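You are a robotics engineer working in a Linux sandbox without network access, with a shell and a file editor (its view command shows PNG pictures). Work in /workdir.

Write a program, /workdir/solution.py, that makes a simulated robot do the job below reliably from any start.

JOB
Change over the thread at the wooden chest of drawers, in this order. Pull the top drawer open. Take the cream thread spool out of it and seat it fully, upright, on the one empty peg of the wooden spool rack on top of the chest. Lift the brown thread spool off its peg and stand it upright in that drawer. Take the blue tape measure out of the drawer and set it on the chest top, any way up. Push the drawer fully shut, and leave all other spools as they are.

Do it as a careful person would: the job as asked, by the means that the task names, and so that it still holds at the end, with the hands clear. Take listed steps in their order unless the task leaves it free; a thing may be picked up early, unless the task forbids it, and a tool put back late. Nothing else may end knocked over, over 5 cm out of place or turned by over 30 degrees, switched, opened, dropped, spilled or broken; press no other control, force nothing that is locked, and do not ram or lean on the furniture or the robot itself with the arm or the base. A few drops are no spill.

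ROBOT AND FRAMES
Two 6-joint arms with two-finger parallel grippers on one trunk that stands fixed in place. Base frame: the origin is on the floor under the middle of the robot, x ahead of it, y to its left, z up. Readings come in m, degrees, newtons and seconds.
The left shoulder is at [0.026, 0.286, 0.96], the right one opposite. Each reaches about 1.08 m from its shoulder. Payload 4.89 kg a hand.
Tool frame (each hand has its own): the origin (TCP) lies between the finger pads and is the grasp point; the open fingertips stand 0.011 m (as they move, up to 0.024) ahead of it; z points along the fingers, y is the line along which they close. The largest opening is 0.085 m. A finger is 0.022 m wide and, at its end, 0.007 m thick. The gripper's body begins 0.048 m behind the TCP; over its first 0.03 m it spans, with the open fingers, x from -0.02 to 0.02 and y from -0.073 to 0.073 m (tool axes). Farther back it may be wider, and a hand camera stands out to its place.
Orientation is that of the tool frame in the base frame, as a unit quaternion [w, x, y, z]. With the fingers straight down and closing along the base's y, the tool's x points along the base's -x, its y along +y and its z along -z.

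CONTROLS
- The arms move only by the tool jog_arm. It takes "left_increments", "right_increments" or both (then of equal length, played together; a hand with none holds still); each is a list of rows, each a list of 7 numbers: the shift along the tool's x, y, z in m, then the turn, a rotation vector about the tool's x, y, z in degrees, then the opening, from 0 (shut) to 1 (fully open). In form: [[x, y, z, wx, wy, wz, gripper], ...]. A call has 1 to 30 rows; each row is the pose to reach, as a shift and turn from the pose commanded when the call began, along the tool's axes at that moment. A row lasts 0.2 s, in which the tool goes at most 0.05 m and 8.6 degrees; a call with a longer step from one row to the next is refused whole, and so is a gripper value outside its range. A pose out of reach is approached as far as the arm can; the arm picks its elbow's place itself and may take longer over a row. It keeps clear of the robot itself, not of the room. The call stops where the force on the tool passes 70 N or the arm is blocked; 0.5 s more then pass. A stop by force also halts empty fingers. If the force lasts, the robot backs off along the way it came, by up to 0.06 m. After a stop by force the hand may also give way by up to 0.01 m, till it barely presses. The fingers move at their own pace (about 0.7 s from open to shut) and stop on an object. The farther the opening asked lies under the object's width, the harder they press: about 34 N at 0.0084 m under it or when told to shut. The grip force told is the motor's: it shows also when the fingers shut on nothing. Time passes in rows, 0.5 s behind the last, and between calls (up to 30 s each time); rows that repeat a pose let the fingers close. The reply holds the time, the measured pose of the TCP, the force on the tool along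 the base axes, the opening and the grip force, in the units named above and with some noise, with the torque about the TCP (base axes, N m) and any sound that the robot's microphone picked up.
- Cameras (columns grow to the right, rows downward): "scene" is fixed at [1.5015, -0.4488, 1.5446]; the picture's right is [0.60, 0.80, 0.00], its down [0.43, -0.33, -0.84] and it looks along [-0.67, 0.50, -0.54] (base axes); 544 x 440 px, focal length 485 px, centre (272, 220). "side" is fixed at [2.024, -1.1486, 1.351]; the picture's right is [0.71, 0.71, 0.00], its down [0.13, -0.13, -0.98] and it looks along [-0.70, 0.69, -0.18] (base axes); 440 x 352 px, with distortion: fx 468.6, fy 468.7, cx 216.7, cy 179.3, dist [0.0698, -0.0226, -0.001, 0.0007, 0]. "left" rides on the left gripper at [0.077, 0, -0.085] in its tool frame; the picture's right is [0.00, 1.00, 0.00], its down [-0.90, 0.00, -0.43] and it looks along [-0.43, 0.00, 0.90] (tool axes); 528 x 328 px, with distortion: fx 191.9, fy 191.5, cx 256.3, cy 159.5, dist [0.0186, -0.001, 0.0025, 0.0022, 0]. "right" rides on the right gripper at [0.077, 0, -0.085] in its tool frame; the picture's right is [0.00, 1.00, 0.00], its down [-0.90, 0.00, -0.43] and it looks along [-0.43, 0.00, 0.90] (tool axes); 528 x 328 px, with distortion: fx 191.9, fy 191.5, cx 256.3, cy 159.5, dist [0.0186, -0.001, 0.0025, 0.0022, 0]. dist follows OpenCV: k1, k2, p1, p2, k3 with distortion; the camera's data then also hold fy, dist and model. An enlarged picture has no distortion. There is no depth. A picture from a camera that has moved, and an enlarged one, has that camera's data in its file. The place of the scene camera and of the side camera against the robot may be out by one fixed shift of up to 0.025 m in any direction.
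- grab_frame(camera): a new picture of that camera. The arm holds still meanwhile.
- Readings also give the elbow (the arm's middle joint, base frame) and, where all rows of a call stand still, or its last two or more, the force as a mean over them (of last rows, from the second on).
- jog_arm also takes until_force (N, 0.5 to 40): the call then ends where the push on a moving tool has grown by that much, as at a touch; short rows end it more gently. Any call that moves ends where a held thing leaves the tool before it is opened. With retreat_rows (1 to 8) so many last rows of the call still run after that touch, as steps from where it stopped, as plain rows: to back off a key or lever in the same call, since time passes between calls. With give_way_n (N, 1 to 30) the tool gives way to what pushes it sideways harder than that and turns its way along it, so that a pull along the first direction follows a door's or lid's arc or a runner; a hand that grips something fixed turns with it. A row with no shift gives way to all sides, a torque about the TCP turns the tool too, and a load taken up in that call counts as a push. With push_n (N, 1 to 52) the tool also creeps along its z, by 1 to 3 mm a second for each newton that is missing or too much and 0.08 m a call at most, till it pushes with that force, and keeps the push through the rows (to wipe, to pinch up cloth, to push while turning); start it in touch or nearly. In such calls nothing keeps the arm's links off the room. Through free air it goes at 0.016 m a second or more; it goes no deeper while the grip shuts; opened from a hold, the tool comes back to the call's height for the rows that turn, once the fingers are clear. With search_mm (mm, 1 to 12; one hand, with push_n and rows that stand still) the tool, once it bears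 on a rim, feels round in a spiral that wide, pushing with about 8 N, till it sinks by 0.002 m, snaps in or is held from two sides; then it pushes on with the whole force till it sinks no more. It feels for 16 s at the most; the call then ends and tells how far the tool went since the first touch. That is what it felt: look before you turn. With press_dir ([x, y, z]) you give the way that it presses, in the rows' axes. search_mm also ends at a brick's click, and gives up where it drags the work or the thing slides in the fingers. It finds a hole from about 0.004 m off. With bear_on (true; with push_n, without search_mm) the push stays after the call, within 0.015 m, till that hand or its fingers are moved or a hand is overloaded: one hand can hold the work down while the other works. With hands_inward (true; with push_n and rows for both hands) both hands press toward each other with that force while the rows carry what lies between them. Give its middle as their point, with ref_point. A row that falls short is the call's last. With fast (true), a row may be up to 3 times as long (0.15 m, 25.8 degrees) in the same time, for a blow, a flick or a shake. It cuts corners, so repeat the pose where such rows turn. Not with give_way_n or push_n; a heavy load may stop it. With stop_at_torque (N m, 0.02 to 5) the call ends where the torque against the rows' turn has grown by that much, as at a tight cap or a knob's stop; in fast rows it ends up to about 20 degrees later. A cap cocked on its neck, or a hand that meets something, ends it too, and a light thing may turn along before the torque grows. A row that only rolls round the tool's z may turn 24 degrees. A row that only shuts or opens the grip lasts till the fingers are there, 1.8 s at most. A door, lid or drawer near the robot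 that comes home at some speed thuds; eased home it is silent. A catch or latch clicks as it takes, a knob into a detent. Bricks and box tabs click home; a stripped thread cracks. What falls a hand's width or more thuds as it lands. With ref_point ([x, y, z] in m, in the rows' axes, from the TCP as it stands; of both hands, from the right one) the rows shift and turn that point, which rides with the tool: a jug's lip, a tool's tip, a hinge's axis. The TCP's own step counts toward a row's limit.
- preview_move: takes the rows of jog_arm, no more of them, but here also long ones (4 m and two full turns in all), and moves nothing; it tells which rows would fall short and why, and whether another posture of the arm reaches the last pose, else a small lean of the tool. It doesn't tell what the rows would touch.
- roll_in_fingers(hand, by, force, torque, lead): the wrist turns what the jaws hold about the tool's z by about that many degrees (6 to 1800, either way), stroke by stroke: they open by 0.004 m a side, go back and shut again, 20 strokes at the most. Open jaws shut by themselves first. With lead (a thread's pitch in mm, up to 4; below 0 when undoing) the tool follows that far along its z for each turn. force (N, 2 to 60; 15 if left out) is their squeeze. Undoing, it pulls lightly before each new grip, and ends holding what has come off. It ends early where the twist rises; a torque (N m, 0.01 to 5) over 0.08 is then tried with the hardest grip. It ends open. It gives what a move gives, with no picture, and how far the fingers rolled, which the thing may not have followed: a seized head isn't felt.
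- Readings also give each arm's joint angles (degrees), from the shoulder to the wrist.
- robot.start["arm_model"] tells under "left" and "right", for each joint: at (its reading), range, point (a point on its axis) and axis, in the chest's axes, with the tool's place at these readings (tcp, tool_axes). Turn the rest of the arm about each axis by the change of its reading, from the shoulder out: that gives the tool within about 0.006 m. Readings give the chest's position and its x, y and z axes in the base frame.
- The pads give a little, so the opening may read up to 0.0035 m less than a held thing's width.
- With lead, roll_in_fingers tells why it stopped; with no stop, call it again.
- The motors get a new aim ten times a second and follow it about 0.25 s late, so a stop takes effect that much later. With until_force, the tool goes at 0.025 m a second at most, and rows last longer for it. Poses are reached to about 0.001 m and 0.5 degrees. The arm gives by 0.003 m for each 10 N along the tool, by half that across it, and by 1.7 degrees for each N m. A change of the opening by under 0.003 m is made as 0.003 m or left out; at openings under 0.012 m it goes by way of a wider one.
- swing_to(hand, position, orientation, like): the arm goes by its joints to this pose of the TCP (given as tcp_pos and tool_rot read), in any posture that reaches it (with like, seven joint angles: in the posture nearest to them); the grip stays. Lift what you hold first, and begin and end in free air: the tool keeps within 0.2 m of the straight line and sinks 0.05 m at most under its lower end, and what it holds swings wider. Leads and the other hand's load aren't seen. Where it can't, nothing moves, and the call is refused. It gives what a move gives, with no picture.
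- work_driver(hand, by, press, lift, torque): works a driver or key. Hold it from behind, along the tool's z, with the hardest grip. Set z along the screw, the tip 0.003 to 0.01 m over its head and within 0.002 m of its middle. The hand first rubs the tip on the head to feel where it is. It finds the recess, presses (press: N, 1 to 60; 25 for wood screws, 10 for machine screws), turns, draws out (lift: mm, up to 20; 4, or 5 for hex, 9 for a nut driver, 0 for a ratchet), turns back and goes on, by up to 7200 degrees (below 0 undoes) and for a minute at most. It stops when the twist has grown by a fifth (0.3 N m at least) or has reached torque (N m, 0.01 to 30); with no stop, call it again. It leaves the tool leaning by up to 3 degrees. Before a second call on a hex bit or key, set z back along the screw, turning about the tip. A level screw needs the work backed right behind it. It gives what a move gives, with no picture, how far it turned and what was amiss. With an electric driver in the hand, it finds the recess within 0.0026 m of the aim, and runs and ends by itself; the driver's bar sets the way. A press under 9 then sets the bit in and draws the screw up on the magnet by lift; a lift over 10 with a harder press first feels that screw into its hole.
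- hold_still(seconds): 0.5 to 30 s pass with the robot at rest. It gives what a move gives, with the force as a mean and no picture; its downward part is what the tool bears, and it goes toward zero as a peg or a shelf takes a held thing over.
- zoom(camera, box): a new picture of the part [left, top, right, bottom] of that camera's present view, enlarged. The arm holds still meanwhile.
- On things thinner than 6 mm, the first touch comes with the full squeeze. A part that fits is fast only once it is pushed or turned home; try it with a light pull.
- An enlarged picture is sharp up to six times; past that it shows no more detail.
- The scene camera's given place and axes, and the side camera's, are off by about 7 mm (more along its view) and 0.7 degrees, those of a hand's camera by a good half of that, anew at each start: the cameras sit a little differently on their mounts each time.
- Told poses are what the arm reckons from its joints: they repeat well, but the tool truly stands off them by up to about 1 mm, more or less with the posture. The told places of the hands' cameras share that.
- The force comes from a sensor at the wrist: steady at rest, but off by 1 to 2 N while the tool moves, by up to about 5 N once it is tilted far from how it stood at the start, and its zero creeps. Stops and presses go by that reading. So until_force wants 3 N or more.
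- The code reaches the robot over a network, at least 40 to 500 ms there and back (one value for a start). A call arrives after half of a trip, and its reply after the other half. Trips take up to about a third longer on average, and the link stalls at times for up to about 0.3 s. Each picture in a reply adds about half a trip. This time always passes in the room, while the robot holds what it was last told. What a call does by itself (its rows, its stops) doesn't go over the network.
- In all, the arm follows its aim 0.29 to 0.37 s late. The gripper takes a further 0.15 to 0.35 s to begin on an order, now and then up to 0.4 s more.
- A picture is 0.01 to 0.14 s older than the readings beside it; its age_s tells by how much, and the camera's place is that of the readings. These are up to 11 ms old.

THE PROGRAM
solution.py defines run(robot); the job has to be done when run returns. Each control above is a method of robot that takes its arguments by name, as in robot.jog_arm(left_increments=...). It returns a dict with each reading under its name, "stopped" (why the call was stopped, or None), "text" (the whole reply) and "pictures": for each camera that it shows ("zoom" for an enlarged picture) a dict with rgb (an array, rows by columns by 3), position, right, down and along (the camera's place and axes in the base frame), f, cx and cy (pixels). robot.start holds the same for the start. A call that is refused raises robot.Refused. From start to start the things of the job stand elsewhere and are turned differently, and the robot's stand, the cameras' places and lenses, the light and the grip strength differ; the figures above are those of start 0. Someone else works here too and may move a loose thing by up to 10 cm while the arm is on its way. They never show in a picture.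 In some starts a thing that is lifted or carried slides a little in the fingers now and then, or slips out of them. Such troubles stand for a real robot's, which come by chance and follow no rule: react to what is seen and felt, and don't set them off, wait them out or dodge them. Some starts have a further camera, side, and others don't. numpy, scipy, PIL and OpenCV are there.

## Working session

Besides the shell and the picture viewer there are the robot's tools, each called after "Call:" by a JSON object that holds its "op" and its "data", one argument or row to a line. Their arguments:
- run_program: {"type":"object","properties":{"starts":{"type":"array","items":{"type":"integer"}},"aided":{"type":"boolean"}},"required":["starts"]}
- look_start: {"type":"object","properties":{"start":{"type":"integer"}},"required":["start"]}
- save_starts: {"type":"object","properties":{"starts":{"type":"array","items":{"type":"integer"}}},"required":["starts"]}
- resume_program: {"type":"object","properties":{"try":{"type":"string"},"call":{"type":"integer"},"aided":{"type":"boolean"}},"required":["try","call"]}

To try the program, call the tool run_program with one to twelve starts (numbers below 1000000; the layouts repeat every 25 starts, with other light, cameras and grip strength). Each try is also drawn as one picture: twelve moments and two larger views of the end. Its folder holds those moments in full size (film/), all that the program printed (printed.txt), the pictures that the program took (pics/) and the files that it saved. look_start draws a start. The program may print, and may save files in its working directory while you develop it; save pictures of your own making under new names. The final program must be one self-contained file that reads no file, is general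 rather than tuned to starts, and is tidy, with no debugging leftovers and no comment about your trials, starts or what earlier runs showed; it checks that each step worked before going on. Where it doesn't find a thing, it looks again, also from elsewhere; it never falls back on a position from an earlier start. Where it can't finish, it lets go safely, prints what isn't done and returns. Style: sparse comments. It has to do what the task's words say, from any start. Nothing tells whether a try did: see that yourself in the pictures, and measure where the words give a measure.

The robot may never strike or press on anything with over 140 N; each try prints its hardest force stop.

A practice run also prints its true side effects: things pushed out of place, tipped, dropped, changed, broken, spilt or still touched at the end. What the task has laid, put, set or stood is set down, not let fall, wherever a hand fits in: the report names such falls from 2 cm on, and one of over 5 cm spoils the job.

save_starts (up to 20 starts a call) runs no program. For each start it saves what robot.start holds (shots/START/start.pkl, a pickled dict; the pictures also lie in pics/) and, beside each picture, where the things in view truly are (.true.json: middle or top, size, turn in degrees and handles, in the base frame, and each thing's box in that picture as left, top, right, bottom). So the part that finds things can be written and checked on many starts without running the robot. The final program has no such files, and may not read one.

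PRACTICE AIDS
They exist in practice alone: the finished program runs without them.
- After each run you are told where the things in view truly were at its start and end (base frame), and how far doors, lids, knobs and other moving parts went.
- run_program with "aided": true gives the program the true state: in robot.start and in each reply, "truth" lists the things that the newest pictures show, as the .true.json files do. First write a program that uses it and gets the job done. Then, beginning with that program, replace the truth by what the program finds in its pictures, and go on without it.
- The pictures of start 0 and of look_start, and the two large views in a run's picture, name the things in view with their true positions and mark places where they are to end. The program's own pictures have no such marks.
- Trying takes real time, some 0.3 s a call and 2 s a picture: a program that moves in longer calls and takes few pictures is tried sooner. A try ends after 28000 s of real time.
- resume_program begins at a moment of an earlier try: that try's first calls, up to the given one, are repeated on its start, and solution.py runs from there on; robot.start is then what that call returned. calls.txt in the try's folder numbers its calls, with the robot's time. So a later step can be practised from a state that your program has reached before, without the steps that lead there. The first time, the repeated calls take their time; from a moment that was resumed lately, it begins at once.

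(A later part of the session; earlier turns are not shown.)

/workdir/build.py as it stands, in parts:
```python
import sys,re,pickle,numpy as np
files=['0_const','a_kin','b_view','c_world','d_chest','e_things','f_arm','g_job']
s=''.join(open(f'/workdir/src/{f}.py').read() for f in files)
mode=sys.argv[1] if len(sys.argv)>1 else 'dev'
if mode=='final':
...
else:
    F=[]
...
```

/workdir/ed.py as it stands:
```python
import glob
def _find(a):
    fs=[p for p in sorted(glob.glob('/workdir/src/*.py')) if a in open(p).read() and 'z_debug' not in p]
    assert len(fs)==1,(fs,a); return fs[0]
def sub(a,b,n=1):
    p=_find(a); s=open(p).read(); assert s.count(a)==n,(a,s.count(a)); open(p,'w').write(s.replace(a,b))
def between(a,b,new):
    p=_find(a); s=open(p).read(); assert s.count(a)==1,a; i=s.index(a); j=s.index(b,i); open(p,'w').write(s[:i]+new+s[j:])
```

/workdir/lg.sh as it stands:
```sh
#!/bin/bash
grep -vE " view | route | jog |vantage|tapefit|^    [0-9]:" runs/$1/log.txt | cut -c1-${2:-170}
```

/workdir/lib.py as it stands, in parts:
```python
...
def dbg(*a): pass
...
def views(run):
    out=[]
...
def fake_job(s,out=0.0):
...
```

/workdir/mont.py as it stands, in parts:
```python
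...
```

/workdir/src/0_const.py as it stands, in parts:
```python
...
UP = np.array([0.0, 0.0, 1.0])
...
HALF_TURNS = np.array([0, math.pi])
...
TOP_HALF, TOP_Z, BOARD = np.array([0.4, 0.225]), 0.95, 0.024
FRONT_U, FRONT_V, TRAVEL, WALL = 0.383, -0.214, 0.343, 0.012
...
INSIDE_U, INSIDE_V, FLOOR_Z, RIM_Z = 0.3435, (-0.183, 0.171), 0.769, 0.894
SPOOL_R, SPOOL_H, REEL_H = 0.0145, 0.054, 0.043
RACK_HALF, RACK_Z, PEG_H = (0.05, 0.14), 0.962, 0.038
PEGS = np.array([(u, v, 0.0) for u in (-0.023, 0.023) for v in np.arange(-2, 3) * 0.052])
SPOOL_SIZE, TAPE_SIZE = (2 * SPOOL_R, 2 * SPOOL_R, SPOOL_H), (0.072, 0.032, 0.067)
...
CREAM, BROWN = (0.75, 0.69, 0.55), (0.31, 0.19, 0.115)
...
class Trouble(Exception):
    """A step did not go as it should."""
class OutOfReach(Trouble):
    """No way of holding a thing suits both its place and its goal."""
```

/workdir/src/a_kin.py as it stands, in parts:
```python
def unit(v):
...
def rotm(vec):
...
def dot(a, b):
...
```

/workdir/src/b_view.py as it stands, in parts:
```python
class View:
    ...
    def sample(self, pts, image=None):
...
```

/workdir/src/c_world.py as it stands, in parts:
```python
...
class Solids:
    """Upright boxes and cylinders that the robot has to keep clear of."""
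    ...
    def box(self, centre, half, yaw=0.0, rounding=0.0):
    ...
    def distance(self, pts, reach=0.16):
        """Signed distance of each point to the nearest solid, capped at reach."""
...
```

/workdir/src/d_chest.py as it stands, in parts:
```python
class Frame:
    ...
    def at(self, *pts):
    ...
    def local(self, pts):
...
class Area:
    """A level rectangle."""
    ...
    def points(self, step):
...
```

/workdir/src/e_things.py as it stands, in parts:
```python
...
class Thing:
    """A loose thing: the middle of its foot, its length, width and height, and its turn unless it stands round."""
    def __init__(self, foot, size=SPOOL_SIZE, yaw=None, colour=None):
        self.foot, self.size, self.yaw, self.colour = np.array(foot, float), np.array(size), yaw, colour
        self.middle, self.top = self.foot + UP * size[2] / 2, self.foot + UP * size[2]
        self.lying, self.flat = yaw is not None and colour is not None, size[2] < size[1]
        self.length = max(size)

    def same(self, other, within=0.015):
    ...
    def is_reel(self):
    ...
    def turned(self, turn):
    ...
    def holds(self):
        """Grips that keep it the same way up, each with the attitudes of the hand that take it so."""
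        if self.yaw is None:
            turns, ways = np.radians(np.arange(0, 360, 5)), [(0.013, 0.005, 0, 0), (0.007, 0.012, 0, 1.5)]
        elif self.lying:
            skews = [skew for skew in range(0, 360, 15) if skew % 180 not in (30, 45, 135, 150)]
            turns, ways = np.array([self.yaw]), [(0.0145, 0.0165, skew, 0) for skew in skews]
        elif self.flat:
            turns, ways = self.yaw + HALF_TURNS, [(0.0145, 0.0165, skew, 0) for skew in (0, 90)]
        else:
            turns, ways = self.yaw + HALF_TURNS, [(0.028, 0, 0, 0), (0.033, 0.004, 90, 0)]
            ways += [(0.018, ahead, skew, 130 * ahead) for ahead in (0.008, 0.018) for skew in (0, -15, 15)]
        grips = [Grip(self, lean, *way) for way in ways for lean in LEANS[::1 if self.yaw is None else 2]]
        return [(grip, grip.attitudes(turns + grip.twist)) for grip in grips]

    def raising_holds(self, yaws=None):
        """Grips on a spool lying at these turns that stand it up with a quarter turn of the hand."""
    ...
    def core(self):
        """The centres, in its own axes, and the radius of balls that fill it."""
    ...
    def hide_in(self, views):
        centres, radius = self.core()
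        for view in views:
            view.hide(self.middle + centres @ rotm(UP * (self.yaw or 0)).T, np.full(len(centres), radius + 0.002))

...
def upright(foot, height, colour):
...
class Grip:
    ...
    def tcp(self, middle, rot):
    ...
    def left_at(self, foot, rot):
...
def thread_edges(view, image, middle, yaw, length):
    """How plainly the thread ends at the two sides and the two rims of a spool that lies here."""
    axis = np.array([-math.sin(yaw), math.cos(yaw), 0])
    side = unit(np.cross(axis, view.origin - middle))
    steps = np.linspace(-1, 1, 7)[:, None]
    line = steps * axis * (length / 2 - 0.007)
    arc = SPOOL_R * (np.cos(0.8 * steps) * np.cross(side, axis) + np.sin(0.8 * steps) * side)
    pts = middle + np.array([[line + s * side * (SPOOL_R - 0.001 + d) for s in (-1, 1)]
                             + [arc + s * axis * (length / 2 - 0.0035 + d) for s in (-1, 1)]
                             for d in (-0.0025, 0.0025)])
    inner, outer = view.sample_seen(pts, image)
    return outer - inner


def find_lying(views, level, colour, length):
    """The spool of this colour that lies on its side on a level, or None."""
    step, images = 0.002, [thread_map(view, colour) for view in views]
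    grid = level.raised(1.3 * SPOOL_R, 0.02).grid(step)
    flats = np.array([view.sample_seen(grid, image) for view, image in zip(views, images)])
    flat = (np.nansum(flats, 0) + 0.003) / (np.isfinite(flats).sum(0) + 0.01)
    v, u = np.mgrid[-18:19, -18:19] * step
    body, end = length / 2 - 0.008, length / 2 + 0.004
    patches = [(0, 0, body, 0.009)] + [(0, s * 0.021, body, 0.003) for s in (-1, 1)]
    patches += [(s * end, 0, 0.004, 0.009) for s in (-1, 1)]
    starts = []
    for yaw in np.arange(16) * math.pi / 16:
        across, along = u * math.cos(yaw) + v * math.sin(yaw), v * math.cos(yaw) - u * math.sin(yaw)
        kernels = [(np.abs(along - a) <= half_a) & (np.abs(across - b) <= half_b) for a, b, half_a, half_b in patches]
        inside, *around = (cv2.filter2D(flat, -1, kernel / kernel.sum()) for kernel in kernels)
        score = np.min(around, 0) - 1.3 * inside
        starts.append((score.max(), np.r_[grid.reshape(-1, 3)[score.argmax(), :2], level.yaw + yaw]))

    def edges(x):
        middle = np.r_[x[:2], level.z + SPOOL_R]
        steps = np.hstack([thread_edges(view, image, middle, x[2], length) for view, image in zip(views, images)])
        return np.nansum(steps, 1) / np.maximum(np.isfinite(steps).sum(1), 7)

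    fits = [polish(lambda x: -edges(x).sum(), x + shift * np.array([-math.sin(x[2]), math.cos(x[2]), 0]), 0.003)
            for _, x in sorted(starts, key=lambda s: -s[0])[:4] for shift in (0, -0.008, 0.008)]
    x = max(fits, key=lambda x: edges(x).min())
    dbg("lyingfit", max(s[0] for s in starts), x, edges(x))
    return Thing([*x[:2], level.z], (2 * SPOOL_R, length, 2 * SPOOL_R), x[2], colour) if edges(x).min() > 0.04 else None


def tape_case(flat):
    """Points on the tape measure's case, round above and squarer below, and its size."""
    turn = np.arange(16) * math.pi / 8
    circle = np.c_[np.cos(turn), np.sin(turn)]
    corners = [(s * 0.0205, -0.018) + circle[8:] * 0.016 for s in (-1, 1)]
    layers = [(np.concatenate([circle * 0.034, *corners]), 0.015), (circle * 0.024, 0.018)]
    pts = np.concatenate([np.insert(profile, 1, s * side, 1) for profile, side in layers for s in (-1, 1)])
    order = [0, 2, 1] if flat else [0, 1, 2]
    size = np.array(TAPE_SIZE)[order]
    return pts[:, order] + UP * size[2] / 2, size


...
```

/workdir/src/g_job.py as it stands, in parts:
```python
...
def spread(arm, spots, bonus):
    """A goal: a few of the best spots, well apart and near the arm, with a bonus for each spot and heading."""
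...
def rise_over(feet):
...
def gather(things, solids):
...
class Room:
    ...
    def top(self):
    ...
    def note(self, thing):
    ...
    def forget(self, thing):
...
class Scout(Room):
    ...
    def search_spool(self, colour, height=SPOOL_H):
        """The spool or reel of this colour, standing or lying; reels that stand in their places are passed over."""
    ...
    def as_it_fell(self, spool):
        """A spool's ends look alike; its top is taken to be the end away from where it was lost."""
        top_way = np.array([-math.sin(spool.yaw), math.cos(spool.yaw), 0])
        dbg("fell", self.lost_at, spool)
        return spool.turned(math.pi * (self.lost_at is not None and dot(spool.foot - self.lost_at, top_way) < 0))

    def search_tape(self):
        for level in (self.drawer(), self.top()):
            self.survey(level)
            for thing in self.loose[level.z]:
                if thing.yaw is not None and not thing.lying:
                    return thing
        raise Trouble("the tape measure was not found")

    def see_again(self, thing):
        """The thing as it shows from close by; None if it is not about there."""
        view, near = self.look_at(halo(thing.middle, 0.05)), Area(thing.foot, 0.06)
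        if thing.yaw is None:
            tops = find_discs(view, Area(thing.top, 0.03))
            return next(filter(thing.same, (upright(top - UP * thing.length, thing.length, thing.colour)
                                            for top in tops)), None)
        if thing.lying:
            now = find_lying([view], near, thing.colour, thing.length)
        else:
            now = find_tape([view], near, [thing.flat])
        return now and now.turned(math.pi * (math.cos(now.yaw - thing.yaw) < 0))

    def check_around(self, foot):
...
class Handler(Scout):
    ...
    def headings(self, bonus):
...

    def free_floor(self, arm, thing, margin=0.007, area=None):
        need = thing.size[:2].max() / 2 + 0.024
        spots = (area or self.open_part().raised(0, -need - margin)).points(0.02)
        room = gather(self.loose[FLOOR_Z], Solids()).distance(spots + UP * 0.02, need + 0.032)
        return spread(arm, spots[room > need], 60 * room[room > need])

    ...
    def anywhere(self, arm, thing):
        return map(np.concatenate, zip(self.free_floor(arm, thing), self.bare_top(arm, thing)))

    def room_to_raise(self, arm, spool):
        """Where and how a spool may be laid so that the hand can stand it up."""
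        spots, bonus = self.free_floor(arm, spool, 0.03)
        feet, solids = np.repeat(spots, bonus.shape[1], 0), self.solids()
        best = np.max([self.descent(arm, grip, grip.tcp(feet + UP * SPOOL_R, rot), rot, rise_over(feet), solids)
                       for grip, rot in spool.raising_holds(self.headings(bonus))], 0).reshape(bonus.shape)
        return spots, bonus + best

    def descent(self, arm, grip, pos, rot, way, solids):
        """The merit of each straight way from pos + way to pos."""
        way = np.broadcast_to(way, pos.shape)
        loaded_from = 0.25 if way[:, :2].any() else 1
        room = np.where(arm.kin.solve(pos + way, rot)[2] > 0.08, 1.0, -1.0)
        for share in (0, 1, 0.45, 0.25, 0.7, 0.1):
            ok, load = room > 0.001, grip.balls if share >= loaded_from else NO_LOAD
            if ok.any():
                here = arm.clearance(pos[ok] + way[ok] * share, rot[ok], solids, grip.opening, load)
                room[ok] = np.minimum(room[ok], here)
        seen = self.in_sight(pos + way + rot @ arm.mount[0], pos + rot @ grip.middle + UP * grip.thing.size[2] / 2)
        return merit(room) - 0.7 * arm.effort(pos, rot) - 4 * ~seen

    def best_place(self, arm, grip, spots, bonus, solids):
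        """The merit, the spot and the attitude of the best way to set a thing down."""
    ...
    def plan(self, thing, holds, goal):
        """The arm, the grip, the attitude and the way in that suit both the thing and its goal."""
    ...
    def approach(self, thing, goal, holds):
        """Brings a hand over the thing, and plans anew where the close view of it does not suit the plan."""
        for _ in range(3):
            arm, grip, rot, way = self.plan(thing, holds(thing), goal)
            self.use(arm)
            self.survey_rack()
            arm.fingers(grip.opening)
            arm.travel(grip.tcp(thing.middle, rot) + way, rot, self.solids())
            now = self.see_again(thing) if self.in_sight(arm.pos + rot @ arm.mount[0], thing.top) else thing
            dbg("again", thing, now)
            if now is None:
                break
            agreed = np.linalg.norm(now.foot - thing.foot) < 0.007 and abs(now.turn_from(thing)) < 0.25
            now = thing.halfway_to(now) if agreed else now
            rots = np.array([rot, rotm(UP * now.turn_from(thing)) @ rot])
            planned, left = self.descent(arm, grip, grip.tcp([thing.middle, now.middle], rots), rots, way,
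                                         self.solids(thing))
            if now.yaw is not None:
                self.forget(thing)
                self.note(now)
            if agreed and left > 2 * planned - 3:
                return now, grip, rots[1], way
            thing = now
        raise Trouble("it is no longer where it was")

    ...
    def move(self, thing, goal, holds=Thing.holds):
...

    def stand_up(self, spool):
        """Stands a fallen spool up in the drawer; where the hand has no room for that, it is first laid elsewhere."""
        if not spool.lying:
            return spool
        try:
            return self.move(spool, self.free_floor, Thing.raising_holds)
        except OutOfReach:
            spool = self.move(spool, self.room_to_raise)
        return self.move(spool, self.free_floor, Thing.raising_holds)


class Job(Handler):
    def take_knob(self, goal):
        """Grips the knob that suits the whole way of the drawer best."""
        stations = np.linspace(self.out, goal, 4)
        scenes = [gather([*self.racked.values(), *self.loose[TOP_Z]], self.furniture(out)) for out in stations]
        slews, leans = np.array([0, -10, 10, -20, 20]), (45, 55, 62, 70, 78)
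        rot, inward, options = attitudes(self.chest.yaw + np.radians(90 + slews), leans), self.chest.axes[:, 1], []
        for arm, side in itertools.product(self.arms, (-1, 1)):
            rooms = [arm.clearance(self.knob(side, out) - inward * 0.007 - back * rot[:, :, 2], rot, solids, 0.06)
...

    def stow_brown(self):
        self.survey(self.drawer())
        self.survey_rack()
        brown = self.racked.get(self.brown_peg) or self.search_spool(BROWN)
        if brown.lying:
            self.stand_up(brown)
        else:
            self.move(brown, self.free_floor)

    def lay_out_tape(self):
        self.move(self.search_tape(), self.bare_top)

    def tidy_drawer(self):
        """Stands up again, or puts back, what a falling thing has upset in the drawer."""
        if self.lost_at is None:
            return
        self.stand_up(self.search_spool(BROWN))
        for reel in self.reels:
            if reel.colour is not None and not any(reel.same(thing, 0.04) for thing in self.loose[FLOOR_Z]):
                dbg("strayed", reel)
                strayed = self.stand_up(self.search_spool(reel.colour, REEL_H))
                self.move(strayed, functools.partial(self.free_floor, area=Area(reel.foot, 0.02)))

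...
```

View /workdir/v/a.png

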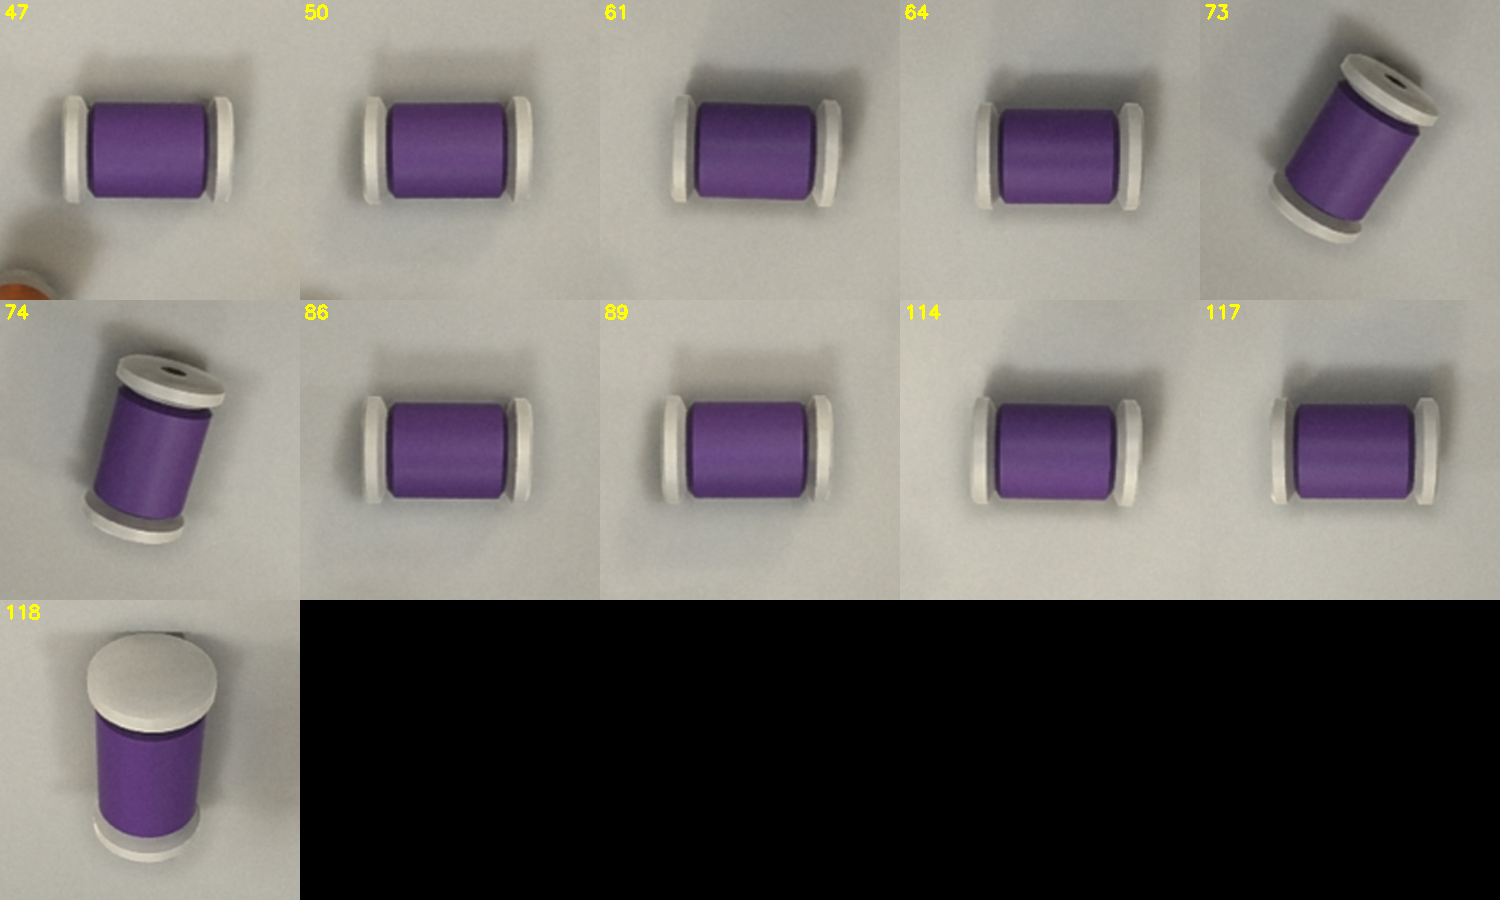

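```bash
cd /workdir && ./lg.sh 019_start25 190 | grep -v "^    T" | tail -22; grep -A12 "^\[200 499" runs/019_start25/log.txt | cut -c1-200 | tail -12
```

```text
[278 645 1247] strayed T([ 0.8501 -0.1041  0.769 ],h0.0442,c[0.24 0.18 0.31])
[278 645 1249] lyingfit 0.2537 [ 0.8553 -0.0995  0.5419] [0.2802 0.2763 0.1663 0.387 ]
[278 645 1249] fell [ 0.8556 -0.0907  0.9308] T([ 0.8553 -0.0995  0.769 ],h0.0290,yaw31.0,c[0.24 0.18 0.31])
[278 645 1255] plan -12.6723 right 0 [0.     0.     0.0165] [ 0.  0. -1.] False
[281 661 1275] lyingfit 0.3035 [ 0.8553 -0.1004  0.5317] [0.3338 0.288  0.1603 0.433 ]
[281 661 1275] again T([ 0.8553 -0.0995  0.769 ],h0.0290,yaw211.0,c[0.24 0.18 0.31]) T([ 0.8553 -0.1004  0.769 ],h0.0290,yaw210.5,c[0.24 0.18 0.31])
[285 668 1288] gripped 0.0427 [-0.5 -0.5  0.3] [ 0.0001 -0.0002 -0.0002]
[286 671 1295] bring [-0.1    -0.3355  0.769 ] -5.3336 [ 0.  0. -1.]
[290 680 1313] lowered [ 0.0002 -0.0006  0.0005] [-0.8 -0.7  0.7]
[293 684 1321] lyingfit 0.3026 [ 0.851  -0.043   0.2749] [0.3033 0.3042 0.2057 0.4478]
[293 684 1322] placed T([ 0.8492 -0.0417  0.769 ],h0.0290,yaw-165.1,c[0.24 0.18 0.31]) T([ 0.851 -0.043  0.769],h0.0290,yaw195.7,c[0.24 0.18 0.31])
[293 684 1322] plan -11.0997 right 50 [-0.0011  0.      0.0185] [-0.176   0.6182 -0.766 ] False
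[296 692 1333] lyingfit 0.2343 [ 0.8517 -0.0436  0.2777] [0.1988 0.2227 0.5207 0.0656]
[296 692 1333] again T([ 0.851 -0.043  0.769],h0.0290,yaw195.7,c[0.24 0.18 0.31]) T([ 0.8517 -0.0436  0.769 ],h0.0290,yaw195.9,c[0.24 0.18 0.31])
[300 699 1344] gripped 0.0276 [-2.4  0.   0.3] [0.0005 0.0003 0.0002]
[301 702 1349] bring [-0.298  -0.2955  0.769 ] 0.5414 [-0.7399  0.1983 -0.6428]
[305 713 1370] lowered [-0.0005 -0.0002  0.0023] [-3.2  0.5  4.2]
[308 717 1379] placed T([ 0.6514 -0.0012  0.769 ],h0.0430,c[0.24 0.18 0.31]) None
[308 717 1379] TROUBLE it does not stand where it was set down
[308 717 1379] knob [   -inf    -inf -2.4367    -inf] right -1 [ 0.      0.9397 -0.342 ]
[311 724 1390] knob offset 0.0017
[317 750 1445] slid -0.0018
[201 499 988]  view 75 244
[202 503 991]  jog right 7 [ 0.8484 -0.0419  0.8344] [-0.7  0.1  0.1] 0.0533 {} None
[203 505 995]  jog right 9 [ 0.8485 -0.0417  0.7998] [-0.8 -0.4  0.1] 0.0533 {'until_force': 4} None
[204 507 998]  jog right 1 [ 0.8485 -0.0417  0.7999] [-0.8 -0.4  0.2] 0.0173 {} None
[204 507 998] gripped 0.0173 [-0.8 -0.4  0.2] [ 0.      0.0005 -0.0001]
[204 507 998] TROUBLE the fingers missed it
[205 508 1001]  jog right 1 [ 0.8485 -0.0417  0.7999] [-0.8 -0.3  0.1] 0.0533 {} None
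[206 511 1006]  jog right 11 [ 0.8486 -0.0423  0.925 ] [-0.5  0.  -0.8] 0.0533 {} None
[206 511 1006] vantage right [-0.0377 -0.3318  1.262 ] 7.0096
[207 513 1008]  jog right 1 [ 0.8486 -0.0423  0.925 ] [-0.5  0.  -0.5] 0.0852 {} None
[207 513 1008]  route right 1 [0.0485 0.05  ]
[208 516 1013]  jog right 13 [ 0.9173 -0.0251  1.1484] [-2.  -0.6 -1. ] 0.0852 {} None
```

```bash
cd /workdir && cat > e3.py <<'E'
from ed import *
sub('''RACK_HALF, RACK_Z, PEG_H''','''THREAD_LENGTH = {SPOOL_H: 0.047, REEL_H: 0.032}
RACK_HALF, RACK_Z, PEG_H''')
sub('''    line = steps * axis * (length / 2 - 0.007)
''','''    line = steps * axis * (THREAD_LENGTH[length] / 2 - 0.0035)
''')
sub('''(length / 2 - 0.0035 + d) for s''','''(THREAD_LENGTH[length] / 2 + d) for s''')
sub('''    body, end = length / 2 - 0.008, length / 2 + 0.004
''','''    body, end = THREAD_LENGTH[length] / 2 - 0.0045, THREAD_LENGTH[length] / 2 + 0.0075
''')
sub('''            skews = [skew for skew in range(0, 360, 15) if skew % 180 not in (30, 45, 135, 150)]
''','''            # A reel's thread is too soft to hold it by.
            skews = (0, 15, 165) if self.is_reel() else (0, 15, 60, 75, 90, 105, 120, 165)
''')
sub('''[(0.0145, 0.0165, skew, 0) for skew in skews]
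        elif self.flat:''','''[(0.0145, 0.0165, skew, 0) for skew in skews]
        elif self.flat:''')
sub('''            turns, ways = np.array([self.yaw]), [(0.0145''','''            turns, ways = self.yaw + HALF_TURNS, [(0.0145''')
between('''    def room_to_raise(self, arm, spool):''','''    def descent(''','''    def room_to_raise(self, arm, spool):
        """Where and how a spool may be laid so that the hand can stand it up."""
        spots, bonus = self.anywhere(arm, spool)
        feet, solids, merits = np.repeat(spots, bonus.shape[1], 0), self.solids(), []
        for grip, rot in spool.raising_holds(self.headings(bonus)):
            taking = self.descent(arm, grip, grip.tcp(feet + UP * SPOOL_R, rot), rot, rise_over(feet), solids)
            merits.append(taking + self.best_place(arm, grip, spots, 0 * bonus, solids)[0])
        return spots, np.max(merits, 0).reshape(bonus.shape) - 3 * (spots[:, 2:] > RIM_Z)

''')
sub('''        return map(np.concatenate, zip(self.free_floor(arm, thing), self.bare_top(arm, thing)))''','''        return [np.concatenate(parts) for parts in zip(self.free_floor(arm, thing), self.bare_top(arm, thing))]''')
sub('''    def free_floor(self, arm, thing, margin=0.007, area=None):''','''    def free_floor(self, arm, thing, area=None):''')
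sub('-need - margin)).points','-need - 0.007)).points')
between('''    def stand_up(self, spool):''','''class Job(''','''    def stand_up(self, spool):
        """Stands a fallen spool up; where the hand has no room for that, it is first laid elsewhere."""
        if not spool.lying:
            return spool
        try:
            return self.move(spool, self.anywhere, Thing.raising_holds)
        except OutOfReach:
            spool = self.move(spool, self.room_to_raise)
        return self.move(spool, self.anywhere, Thing.raising_holds)


''')
between('''        if brown.lying:
            self.stand_up(brown)''','''    def lay_out_tape''','''        self.move(self.stand_up(brown), self.free_floor)

''')
sub('''        self.stand_up(self.search_spool(BROWN))
''','''        brown = self.search_spool(BROWN)
        if brown.lying or brown.foot[2] > RIM_Z:
            self.move(self.stand_up(brown), self.free_floor)
''')
E
python3 e3.py; cat > t48.py <<'E'
from lib import *
import lib,sys
def fake_top(j):
    def bare_top(arm,_):
        spots=j.top().points(.01); l=j.chest.local(spots)
        S=Solids(); S.box(j.chest.at(-.007,0,TOP_Z),(.11,.13,.1),j.chest.yaw); S.box(j.rack.at(0,0,TOP_Z),(*RACK_HALF,.1),j.chest.yaw)
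        room=np.minimum((TOP_HALF-np.abs(l[:,:2])).min(1)-.005,S.distance(spots)-.005)
        room=np.minimum(room,j.solids().distance(spots+UP*.04)+.02)
        return spread(arm,spots[room>.036],150*np.minimum(room[room>.036],.055))
    j.bare_top=bare_top
def sim_move(j,thing,goal,holds,rng):
    arm,grip,rot,way=j.plan(thing,holds(thing),goal); j.forget(thing)
    sc,spot,rot=j.best_place(arm,grip,*goal(arm,grip.thing),j.solids())
    if not np.isfinite(sc): raise OutOfReach('place')
    new=grip.left_at(spot+rng.normal(0,.0015,3)*(1,1,0),rot)
    if new.yaw is not None: new=new.turned(rng.normal(0,.03))
    j.note(new); return new,f"{arm.name[0]}{grip.lean}->{j.chest.local(spot)[:2].round(2)}{'T' if spot[2]>.9 else ''}({sc:.0f})"
if __name__=='__main__':
  rng=np.random.default_rng(int(sys.argv[1])); ok=0; N=int(sys.argv[2])
  for n in range(N):
    s=[0,5,19,1,1,1][n%6]; j=fake_job(s,TRAVEL); fake_top(j)
    for a in j.arms: a.eye_error=np.zeros(6)
    base=[upright(j.chest.at(u,-.399,FLOOR_Z),.043,BROWN) for u in np.arange(-2,3)*.1]
    def free(t,things,r): return gather(things,Solids()).distance(t.middle[None])[0]>r
    while True:
        tape=Thing(j.chest.at(rng.uniform(-.3,-.04),rng.uniform(-.48,-.28),FLOOR_Z),TAPE_SIZE,rng.uniform(0,6.28))
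        if free(tape,base,.04): break
    base.append(tape)
    while True:
        sp=Thing(j.chest.at(rng.uniform(-.33,0),rng.uniform(-.512,-.186),FLOOR_Z),(.029,.054,.029),rng.uniform(0,6.28),CREAM)
        c,r=sp.core(); P=sp.middle+c*2.1@rotm(UP*sp.yaw).T
        j.loose[FLOOR_Z]=base
        if j.solids().distance(P*(1,1,0)+UP*.79,.05).min()>.012: break
    j.loose[FLOOR_Z]=base+[sp]; log=[]; t0=time.time()
    try:
        try: up,l=sim_move(j,sp,j.anywhere,Thing.raising_holds,rng); log.append(l)
        except OutOfReach:
            sp2,l=sim_move(j,sp,j.room_to_raise,Thing.holds,rng); log.append(l)
            up,l=sim_move(j,sp2,j.anywhere,Thing.raising_holds,rng); log.append(l)
        _,l=sim_move(j,up,j.onto_peg,Thing.holds,rng); log.append(l); ok+=1
    except Trouble as e: log.append('FAIL')
    print(s,j.chest.local(sp.foot)[:2].round(3),round(math.degrees(sp.yaw-j.chest.yaw)%360),*log,f'{time.time()-t0:.0f}s',flush=True)
  print(ok,N)
E
(timeout 560 python3 t48.py 1 24 > /tmp/a1 &  timeout 560 python3 t48.py 2 24 > /tmp/a2; wait); cat /tmp/a1 /tmp/a2
```

```text
0 [-0.057 -0.379] 198 r-10->[-0.1  -0.32](-13) r65->[-0.35 -0.17]T(4) l0->[-0.27 -0.19]T(-4) 27s
5 [-0.091 -0.336] 100 r-10->[-0.22 -0.47](-13) r65->[-0.35 -0.17]T(4) l0->[-0.27 -0.19]T(-4) 30s
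19 [-0.162 -0.345] 271 r65->[-0.35 -0.17]T(4) l0->[-0.27 -0.19]T(-4) 16s
1 [-0.046 -0.226] 305 l-30->[ 0.02 -0.3 ](-14) l65->[ 0.2  -0.16]T(6) l40->[-0.27 -0.19]T(-6) 34s
1 [-0.191 -0.32 ] 144 l0->[-0.04 -0.3 ](-14) l65->[ 0.2  -0.16]T(6) l40->[-0.27 -0.19]T(-6) 33s
1 [-0.191 -0.477] 3 l-20->[ 0.02 -0.3 ](-14) l65->[ 0.2  -0.16]T(6) l40->[-0.27 -0.19]T(-6) 26s
0 [-0.1  -0.47] 135 r-10->[-0.16 -0.47](-14) r65->[-0.35 -0.17]T(4) l0->[-0.27 -0.19]T(-4) 26s
5 [-0.133 -0.213] 248 FAIL 12s
19 [-0.26  -0.469] 182 r-10->[-0.22 -0.3 ](-13) r65->[-0.35 -0.17]T(4) l0->[-0.27 -0.19]T(-4) 31s
1 [-0.101 -0.342] 246 l10->[-0.04 -0.3 ](-13) l65->[ 0.2  -0.16]T(6) l40->[-0.27 -0.19]T(-6) 29s
1 [-0.236 -0.268] 294 l-20->[ 0.02 -0.3 ](-13) l65->[ 0.2  -0.16]T(6) l40->[-0.27 -0.19]T(-6) 27s
1 [-0.257 -0.329] 275 l65->[ 0.2  -0.16]T(6) l40->[-0.27 -0.19]T(-6) 6s
0 [-0.155 -0.313] 12 r10->[-0.35 -0.17]T(-16) l60->[-0.34  0.13]T(5) l25->[-0.27 -0.19]T(-6) 26s
5 [-0.267 -0.337] 162 r0->[-0.22 -0.3 ](-13) r65->[-0.35 -0.17]T(4) l0->[-0.27 -0.19]T(-4) 28s
19 [-0.115 -0.314] 12 r0->[-0.22 -0.3 ](-13) r65->[-0.35 -0.17]T(4) l0->[-0.27 -0.19]T(-4) 33s
1 [-0.125 -0.474] 176 l-10->[-0.04 -0.3 ](-14) l65->[ 0.2  -0.16]T(6) l40->[-0.27 -0.19]T(-6) 26s
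1 [-0.012 -0.301] 116 l65->[ 0.2  -0.16]T(6) l40->[-0.27 -0.19]T(-6) 6s
1 [-0.054 -0.494] 274 l-20->[ 0.02 -0.3 ](-14) l65->[ 0.2  -0.16]T(6) l40->[-0.27 -0.19]T(-6) 23s
0 [-0.209 -0.493] 230 r-20->[-0.22 -0.47](-14) r65->[-0.35 -0.17]T(4) l0->[-0.27 -0.19]T(-4) 30s
5 [-0.172 -0.336] 77 r0->[-0.16 -0.3 ](-15) r65->[-0.35 -0.17]T(4) l0->[-0.27 -0.19]T(-4) 30s
19 [-0.057 -0.247] 332 r-30->[-0.22 -0.47](-14) r65->[-0.35 -0.17]T(4) l0->[-0.27 -0.19]T(-4) 26s
1 [-0.102 -0.24 ] 264 l50->[-0.07 -0.18]T(-19) l65->[ 0.2  -0.16]T(6) l40->[-0.27 -0.19]T(-6) 26s
0 [-0.268 -0.494] 99 r-20->[-0.16 -0.47](-14) r65->[-0.35 -0.17]T(4) l0->[-0.27 -0.19]T(-4) 25s
5 [-0.295 -0.478] 73 r40->[-0.35 -0.17]T(-17) l60->[-0.34  0.12]T(6) l25->[-0.27 -0.19]T(-6) 26s
19 [-0.259 -0.479] 14 r-20->[-0.22 -0.47](-14) r65->[-0.35 -0.17]T(4) l0->[-0.27 -0.19]T(-4) 36s
1 [-0.293 -0.506] 75 FAIL 14s
1 [-0.125 -0.348] 112 l10->[-0.04 -0.3 ](-13) l65->[ 0.2  -0.16]T(6) l40->[-0.27 -0.19]T(-6) 31s
1 [-0.294 -0.493] 128 l-30->[ 0.14 -0.3 ](-16) l65->[ 0.2  -0.16]T(6) l40->[-0.27 -0.19]T(-6) 28s
0 [-0.261 -0.328] 277 r65->[-0.35 -0.17]T(4) l0->[-0.27 -0.19]T(-4) 13s
5 [-0.125 -0.386] 161 r0->[-0.35 -0.17]T(-15) l60->[-0.34  0.12]T(6) l25->[-0.27 -0.19]T(-6) 23s
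19 [-0.109 -0.445] 93 r0->[-0.16 -0.3 ](-13) r65->[-0.35 -0.17]T(4) l0->[-0.27 -0.19]T(-4) 34s
1 [-0.279 -0.385] 340 l65->[ 0.2  -0.16]T(6) l40->[-0.27 -0.19]T(-6) 5s
1 [-0.106 -0.351] 104 l10->[-0.04 -0.3 ](-13) l65->[ 0.2  -0.16]T(6) l40->[-0.27 -0.19]T(-6) 28s
1 [-0.169 -0.221] 223 FAIL 15s
0 [-0.014 -0.457] 55 r-10->[-0.22 -0.3 ](-14) r65->[-0.35 -0.17]T(4) l0->[-0.27 -0.19]T(-4) 29s
5 [-0.167 -0.433] 189 r0->[-0.16 -0.3 ](-15) r65->[-0.35 -0.17]T(4) l0->[-0.27 -0.19]T(-4) 27s
19 [-0.058 -0.363] 100 r10->[-0.15 -0.17]T(-16) l60->[-0.34  0.12]T(5) l25->[-0.27 -0.19]T(-6) 27s
1 [-0.224 -0.258] 76 l-20->[-0.1 -0.3](-14) l65->[ 0.2  -0.16]T(6) l40->[-0.27 -0.19]T(-6) 22s
1 [-0.307 -0.411] 36 FAIL 13s
1 [-0.275 -0.472] 68 l-10->[-0.1 -0.3](-13) l65->[ 0.2  -0.16]T(6) l40->[-0.27 -0.19]T(-6) 21s
0 [-0.016 -0.259] 47 r-20->[-0.29 -0.42](-14) r65->[-0.35 -0.17]T(4) l0->[-0.27 -0.19]T(-4) 28s
5 [-0.256 -0.25 ] 132 r40->[-0.35 -0.17]T(-17) l60->[-0.34  0.12]T(6) l25->[-0.27 -0.19]T(-6) 24s
19 [-0.283 -0.413] 131 r-10->[-0.22 -0.3 ](-13) r65->[-0.35 -0.17]T(4) l0->[-0.27 -0.19]T(-4) 32s
1 [-0.083 -0.225] 106 FAIL 12s
1 [-0.011 -0.237] 321 l-40->[ 0.08 -0.3 ](-17) l65->[ 0.2  -0.16]T(6) l40->[-0.27 -0.19]T(-6) 25s
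```

```bash
cd /workdir && cat > e3.py <<'E'
from ed import *
sub('''def tape_case(flat):''','''def end_is_plain(view, reel):
    """Whether this view shows a lying reel's supposed top to be its foot, which has no bore."""
    across, axis, _ = reel.axes.T
    end, span = reel.middle + axis * reel.length / 2, np.linspace(-0.007, 0.007, 15)
    light = view.sample(end + span[:, None, None] * across + span[:, None] * UP)[..., 1]
    return dot(unit(view.origin - end), axis) > 0.4 and light.min() > 0.7 * np.median(light)


def tape_case(flat):''')
sub('''        self.length = max(size)
''','''        self.length, self.axes = max(size), rotm(UP * (yaw or 0))
''')
sub('''centres @ rotm(UP * (self.yaw or 0)).T''','''centres @ self.axes.T''')
between('''        top_way = np.array([-math.sin(spool.yaw)''','''    def search_tape''','''        dbg("fell", self.lost_at, spool)
        return spool.turned(math.pi * (self.lost_at is not None and spool.axes[:, 1] @ (spool.foot - self.lost_at) < 0))

''')
sub('''            if now is None:
                break
''','''            if now is None:
                break
''')
sub('''        return now and now.turned(math.pi * (math.cos(now.yaw - thing.yaw) < 0))
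''','''        now = now and now.turned(math.pi * (math.cos(now.yaw - thing.yaw) < 0))
        if now and now.is_reel() and end_is_plain(view, now):
            self.lost_at = now.foot + now.axes[:, 1]
            raise Trouble("the reel lies the other way round")
        return now
''')
sub('''        self.move(self.stand_up(brown), self.free_floor)

    def lay_out''','''        self.stow(brown)

    def lay_out''')
sub('''            self.move(self.stand_up(brown), self.free_floor)
''','''            self.stow(brown)
''')
sub('''    def stow_brown(self):''','''    def stow(self, spool):
        standing = self.stand_up(spool)
        if not spool.lying or standing.foot[2] > RIM_Z:
            self.move(standing, self.free_floor)

    def stow_brown(self):''')
sub('''        return [np.concatenate(parts) for parts in zip(self.free_floor(arm, thing), self.bare_top(arm, thing))]''','''        spots, bonus = map(np.concatenate, zip(self.free_floor(arm, thing), self.bare_top(arm, thing)))
        return spots, bonus - 7 * (spots[:, 2:] > RIM_Z)''')
sub('''        return spots, np.max(merits, 0).reshape(bonus.shape) - 3 * (spots[:, 2:] > RIM_Z)''','''        return spots, bonus + np.max(merits, 0).reshape(bonus.shape)''')
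sub('''self.best_place(arm, grip, spots, 0 * bonus, solids)[0])''','''self.best_place(arm, grip, spots, bonus, solids)[0])''')
sub("# A reel's thread is too soft to hold it by.","# The pads find no hold between a reel's flanges.")
E
python3 e3.py; cat > t49.py <<'E'
from lib import *
V=views('019_start25')
for i,p,yaw in ((118,(.851,-.042),-165),(73,(.848,-.042),-165),(74,(.848,-.042),-165),(64,(.848,-.042),-165),(47,(.815,-.088),-132),(50,(.847,-.102),-150),(61,(.847,-.102),-150)):
    r=find_lying([V[i]],Area([*p,FLOOR_Z],.06),np.array([.24,.18,.31]),REEL_H)
    print(i,r.foot[:2]-p,(math.degrees(r.yaw)-yaw+90)%180-90)
    for t in (r,r.turned(math.pi)):
        across,axis,_=t.axes.T; end,span=t.middle+axis*t.length/2,np.linspace(-.007,.007,15)
        light=V[i].sample(end+span[:,None,None]*across+span[:,None]*UP)[...,1]
        print('    ',round(dot(unit(V[i].origin-end),axis),2),round(light.min()/np.median(light),2),end_is_plain(V[i],t))
E
python3 t49.py; timeout 400 python3 t48.py 3 8
```

```text
118 [ 0.0008 -0.0026] -2.1700602333861525
     -0.69 0.85 False
     0.56 0.73 True
73 [0.0002 0.0008] 0.5337180511905331
     0.18 0.27 False
     -0.35 0.55 False
74 [0.    0.001] 0.07630746659765464
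     0.22 0.27 False
     -0.38 0.61 False
64 [0.0003 0.0001] -0.0334665708988382
     -0.1 0.79 False
     -0.08 0.94 False
47 [0.0002 0.0003] -0.43219398088984917
     -0.07 0.79 False
     -0.11 0.9 False
50 [ 0.0001 -0.0009] 0.3296965165383199
     -0.08 0.79 False
     -0.09 0.82 False
61 [ 0.0002 -0.001 ] -0.9835747925852729
     -0.12 0.8 False
     -0.06 0.95 False
0 [-0.138 -0.481] 156 r-20->[-0.22 -0.3 ](-6) r60->[-0.29  0.12]T(-2) l25->[-0.27 -0.19]T(-6) 20s
5 [-0.137 -0.358] 278 r0->[-0.35 -0.17]T(-12) l60->[-0.34  0.12]T(-1) l25->[-0.27 -0.19]T(-6) 21s
19 [-0.105 -0.245] 154 r-30->[-0.12 -0.3 ](-8) r50->[-0.3  -0.42](1) r15->[-0.27 -0.19]T(-5) 26s
1 [-0.084 -0.267] 339 l-20->[ 0.02 -0.3 ](-5) l65->[ 0.18 -0.32](1) l15->[-0.27 -0.19]T(-6) 31s
1 [-0.047 -0.471] 242 l20->[-0.04 -0.3 ](-5) l65->[ 0.18 -0.32](1) l15->[-0.27 -0.19]T(-6) 28s
1 [-0.167 -0.471] 308 l65->[ 0.18 -0.32](1) l15->[-0.27 -0.19]T(-6) 9s
0 [-0.085 -0.203] 303 FAIL 10s
5 [-0.246 -0.355] 123 r0->[-0.22 -0.3 ](-9) r65->[-0.35 -0.17]T(-3) l0->[-0.27 -0.19]T(-4) 24s
7 8
```

```bash
cd /workdir && sed -i 's/light.min() > 0.7 \* np.median(light)/light.min() > 0.55 * np.median(light)/' src/e_things.py && python3 build.py dev "{25:[('tape',-.09,-.385,.875)],26:[('brown',-.13,-.19,1.03)],30:[('cream',-.105,-.39,.87)],31:[('brown',-.2,-.395,.88)]}"
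```

```text
1779 lines
```

Call:
{"op": "run_program", "data": {
  "starts": [25,26,30,31],
  "aided": true
}}

```text
start 25: the program ran to its end; ended at 404 s after 182 calls; force stops 0; side effects: silk reel tipped; silk reel tipped; silk reel was pushed out of place; silk reel was pushed out of place; tape was dropped, not set down; tape measure was let fall 9 cm into its place; picture: runs/020_start25/film.png
truly, at the start (base frame, m): top notions chest drawer middle [0.95, 0.228, 0.81], slid to 0.0 (shut 0.0, open 0.343); free peg top [0.677, 0.106, 0.962], turned 0.0 degrees; thread spool middle [0.723, 0.314, 0.989], turned 0.0 degrees; notions chest top top [0.95, 0.295, 0.95], turned 0.0 degrees; thread spool middle [0.677, 0.158, 0.989], turned 0.0 degrees; thread spool middle [0.677, 0.21, 0.989], turned 0.0 degrees
truly, at the end (base frame, m): top notions chest drawer middle [0.95, -0.115, 0.81], slid to 0.343 (shut 0.0, open 0.343); thread spool middle [0.678, 0.106, 0.989], turned -168.0 degrees; free peg top [0.677, 0.106, 0.962], turned 0.0 degrees; thread spool middle [0.652, -0.161, 0.796], turned -4.0 degrees; top notions chest drawer inside top [0.95, -0.054, 0.769], turned 0.0 degrees; tape measure middle [1.047, -0.075, 0.803], turned 1.0 degrees; notions chest top top [0.95, 0.295, 0.95], turned 0.0 degrees; thread spool middle [0.677, 0.158, 0.989], turned 0.0 degrees; thread spool middle [0.677, 0.21, 0.989], turned 0.0 degrees
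truly, parts that move: top notions chest drawer slides from 0 (shut) to 343 (open) mm: 0 at the start, 0 to 343 on the way, 343 at the end; second notions chest drawer slides from 0 (shut) to 343 (open) mm: 0 at the start, 0 to 0 on the way, 0 at the end
lay out tape: injected drop
lay out tape: it is out of the hands' reach
lay out tape: it is out of the hands' reach
lay out tape: it is out of the hands' reach
lay out tape: it is out of the hands' reach
lay out tape: it is out of the hands' reach
Not done: set the tape measure on the top; put right what a fall may have upset in the drawer; shut the drawer

start 26: the program ran to its end; ended at 395 s after 144 calls; force stops 0; side effects: spool brown tipped; picture: runs/020_start26/film.png
truly, at the start (base frame, m): top notions chest drawer middle [0.797, 0.051, 0.81], slid to 0.0 (shut 0.0, open 0.343); free peg top [0.904, 0.33, 0.962], turned -135.0 degrees; thread spool middle [1.019, 0.151, 0.989], turned -135.0 degrees; notions chest top top [0.845, 0.004, 0.95], turned -135.0 degrees; measuring jug middle [0.704, -0.138, 1.022], turned -135.0 degrees
truly, at the end (base frame, m): 
truly, parts that move: top notions chest drawer slides from 0 (shut) to 343 (open) mm: 0 at the start, 0 to 343 on the way, 343 at the end; second notions chest drawer slides from 0 (shut) to 343 (open) mm: 0 at the start, 0 to 0 on the way, 0 at the end
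stow brown: injected drop
 File "solution.py", line 1775, in run
    _run(robot)
    ~~~~^^^^^^^
  File "solution.py", line 1715, in run
    if stuck or not job.attempt(step):
                    ~~~~~~~~~~~^^^^^^
  File "solution.py", line 1694, in attempt
    step()
    ~~~~^^
  File "solution.py", line 1659, in tidy_drawer
    brown = self.search_spool(BROWN)
  File "solution.py", line 1300, in search_spool
    best = min(spools, default=None,
               key=lambda spool: unlike(spool.colour, colour) + 15 * abs(spool.length - height))
  File "solution.py", line 1301, in <lambda>
    key=lambda spool: unlike(spool.colour, colour) + 15 * abs(spool.length - height))
                      ~~~~~~^^^^^^^^^^^^^^^^^^^^^^
  File "solution.py", line 632, in unlike
    d = np.log(colour + 0.05) - np.log(np.array(wanted) + 0.05)
               ~~~~~~~^~~~~~
TypeError: can only concatenate tuple (not "float") to tuple

start 30: the program ran to its end; ended at 357 s after 141 calls; force stops 0; side effects: spool cream tipped; picture: runs/020_start30/film.png
truly, at the start (base frame, m): top notions chest drawer middle [1.0, 0.228, 0.81], slid to 0.0 (shut 0.0, open 0.343); free peg top [0.727, 0.106, 0.962], turned 0.0 degrees; thread spool middle [0.773, 0.314, 0.989], turned 0.0 degrees; notions chest top top [1.0, 0.295, 0.95], turned 0.0 degrees; thread spool middle [0.727, 0.262, 0.989], turned 0.0 degrees; thread spool middle [0.727, 0.21, 0.989], turned 0.0 degrees; thread spool middle [0.727, 0.314, 0.989], turned 0.0 degrees; thread spool middle [0.727, 0.158, 0.989], turned 0.0 degrees; thread spool middle [0.773, 0.262, 0.989], turned 0.0 degrees; thread spool middle [0.773, 0.21, 0.989], turned 0.0 degrees; spool rack middle [0.75, 0.21, 0.975],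 turned 0.0 degrees; thread spool middle [0.773, 0.158, 0.989], turned 0.0 degrees; thread spool middle [0.773, 0.106, 0.989], turned 0.0 degrees
truly, at the end (base frame, m): top notions chest drawer middle [1.0, 0.228, 0.81], slid to -0.0 (shut 0.0, open 0.343); thread spool middle [0.727, 0.108, 0.989], turned -3.0 degrees; free peg top [0.727, 0.106, 0.962], turned 0.0 degrees; thread spool middle [0.704, 0.161, 0.796], turned 84.0 degrees; tape measure middle [0.66, 0.128, 0.983], turned -135.0 degrees; notions chest top top [1.0, 0.295, 0.95], turned 0.0 degrees; thread spool middle [0.727, 0.262, 0.989], turned 0.0 degrees; thread spool middle [0.727, 0.21, 0.989], turned 0.0 degrees; thread spool middle [0.727, 0.314, 0.989], turned 0.0 degrees; thread spool middle [0.727, 0.158, 0.989], turned 0.0 degrees; thread spool middle [0.773, 0.262, 0.989], turned 0.0 degrees; thread spool middle [0.773, 0.21, 0.989], turned 0.0 degrees; spool rack middle [0.75, 0.21, 0.975], turned 0.0 degrees; thread spool middle [0.773, 0.158, 0.989], turned 0.0 degrees; thread spool middle [0.773, 0.106, 0.989], turned 0.0 degrees
truly, parts that move: top notions chest drawer slides from 0 (shut) to 343 (open) mm: 0 at the start, 0 to 343 on the way, -0 at the end; second notions chest drawer slides from 0 (shut) to 343 (open) mm: 0 at the start, 0 to 0 on the way, 0 at the end
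seat cream: injected drop
Done.

start 31: the program ran to its end; ended at 305 s after 130 calls; force stops 0; side effects: spool brown tipped; picture: runs/020_start31/film.png
truly, at the start (base frame, m): top notions chest drawer middle [0.797, 0.051, 0.81], slid to 0.0 (shut 0.0, open 0.343); free peg top [0.904, 0.33, 0.962], turned -135.0 degrees; thread spool middle [1.019, 0.151, 0.989], turned -135.0 degrees; notions chest top top [0.845, 0.004, 0.95], turned -135.0 degrees; measuring jug middle [0.704, -0.138, 1.022], turned -135.0 degrees; fabric offcut middle [0.847, 0.012, 0.951], its own corners [[1.019, -0.011, 0.95], [0.847, 0.175, 0.952], [0.692, 0.04, 0.951], [0.864, -0.145, 0.955]], 100% lying open
truly, at the end (base frame, m): 
truly, parts that move: top notions chest drawer slides from 0 (shut) to 343 (open) mm: 0 at the start, 0 to 343 on the way, 343 at the end; second notions chest drawer slides from 0 (shut) to 343 (open) mm: 0 at the start, 0 to 0 on the way, 0 at the end
stow brown: injected drop
 File "solution.py", line 1775, in run
    _run(robot)
    ~~~~^^^^^^^
  File "solution.py", line 1715, in run
    if stuck or not job.attempt(step):
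                    ~~~~~~~~~~~^^^^^^
  File "solution.py", line 1694, in attempt
    step()
    ~~~~^^
  File "solution.py", line 1659, in tidy_drawer
    brown = self.search_spool(BROWN)
  File "solution.py", line 1300, in search_spool
    best = min(spools, default=None,
               key=lambda spool: unlike(spool.colour, colour) + 15 * abs(spool.length - height))
  File "solution.py", line 1301, in <lambda>
    key=lambda spool: unlike(spool.colour, colour) + 15 * abs(spool.length - height))
                      ~~~~~~^^^^^^^^^^^^^^^^^^^^^^
  File "solution.py", line 632, in unlike
    d = np.log(colour + 0.05) - np.log(np.array(wanted) + 0.05)
               ~~~~~~~^~~~~~
TypeError: can only concatenate tuple (not "float") to tuple
```

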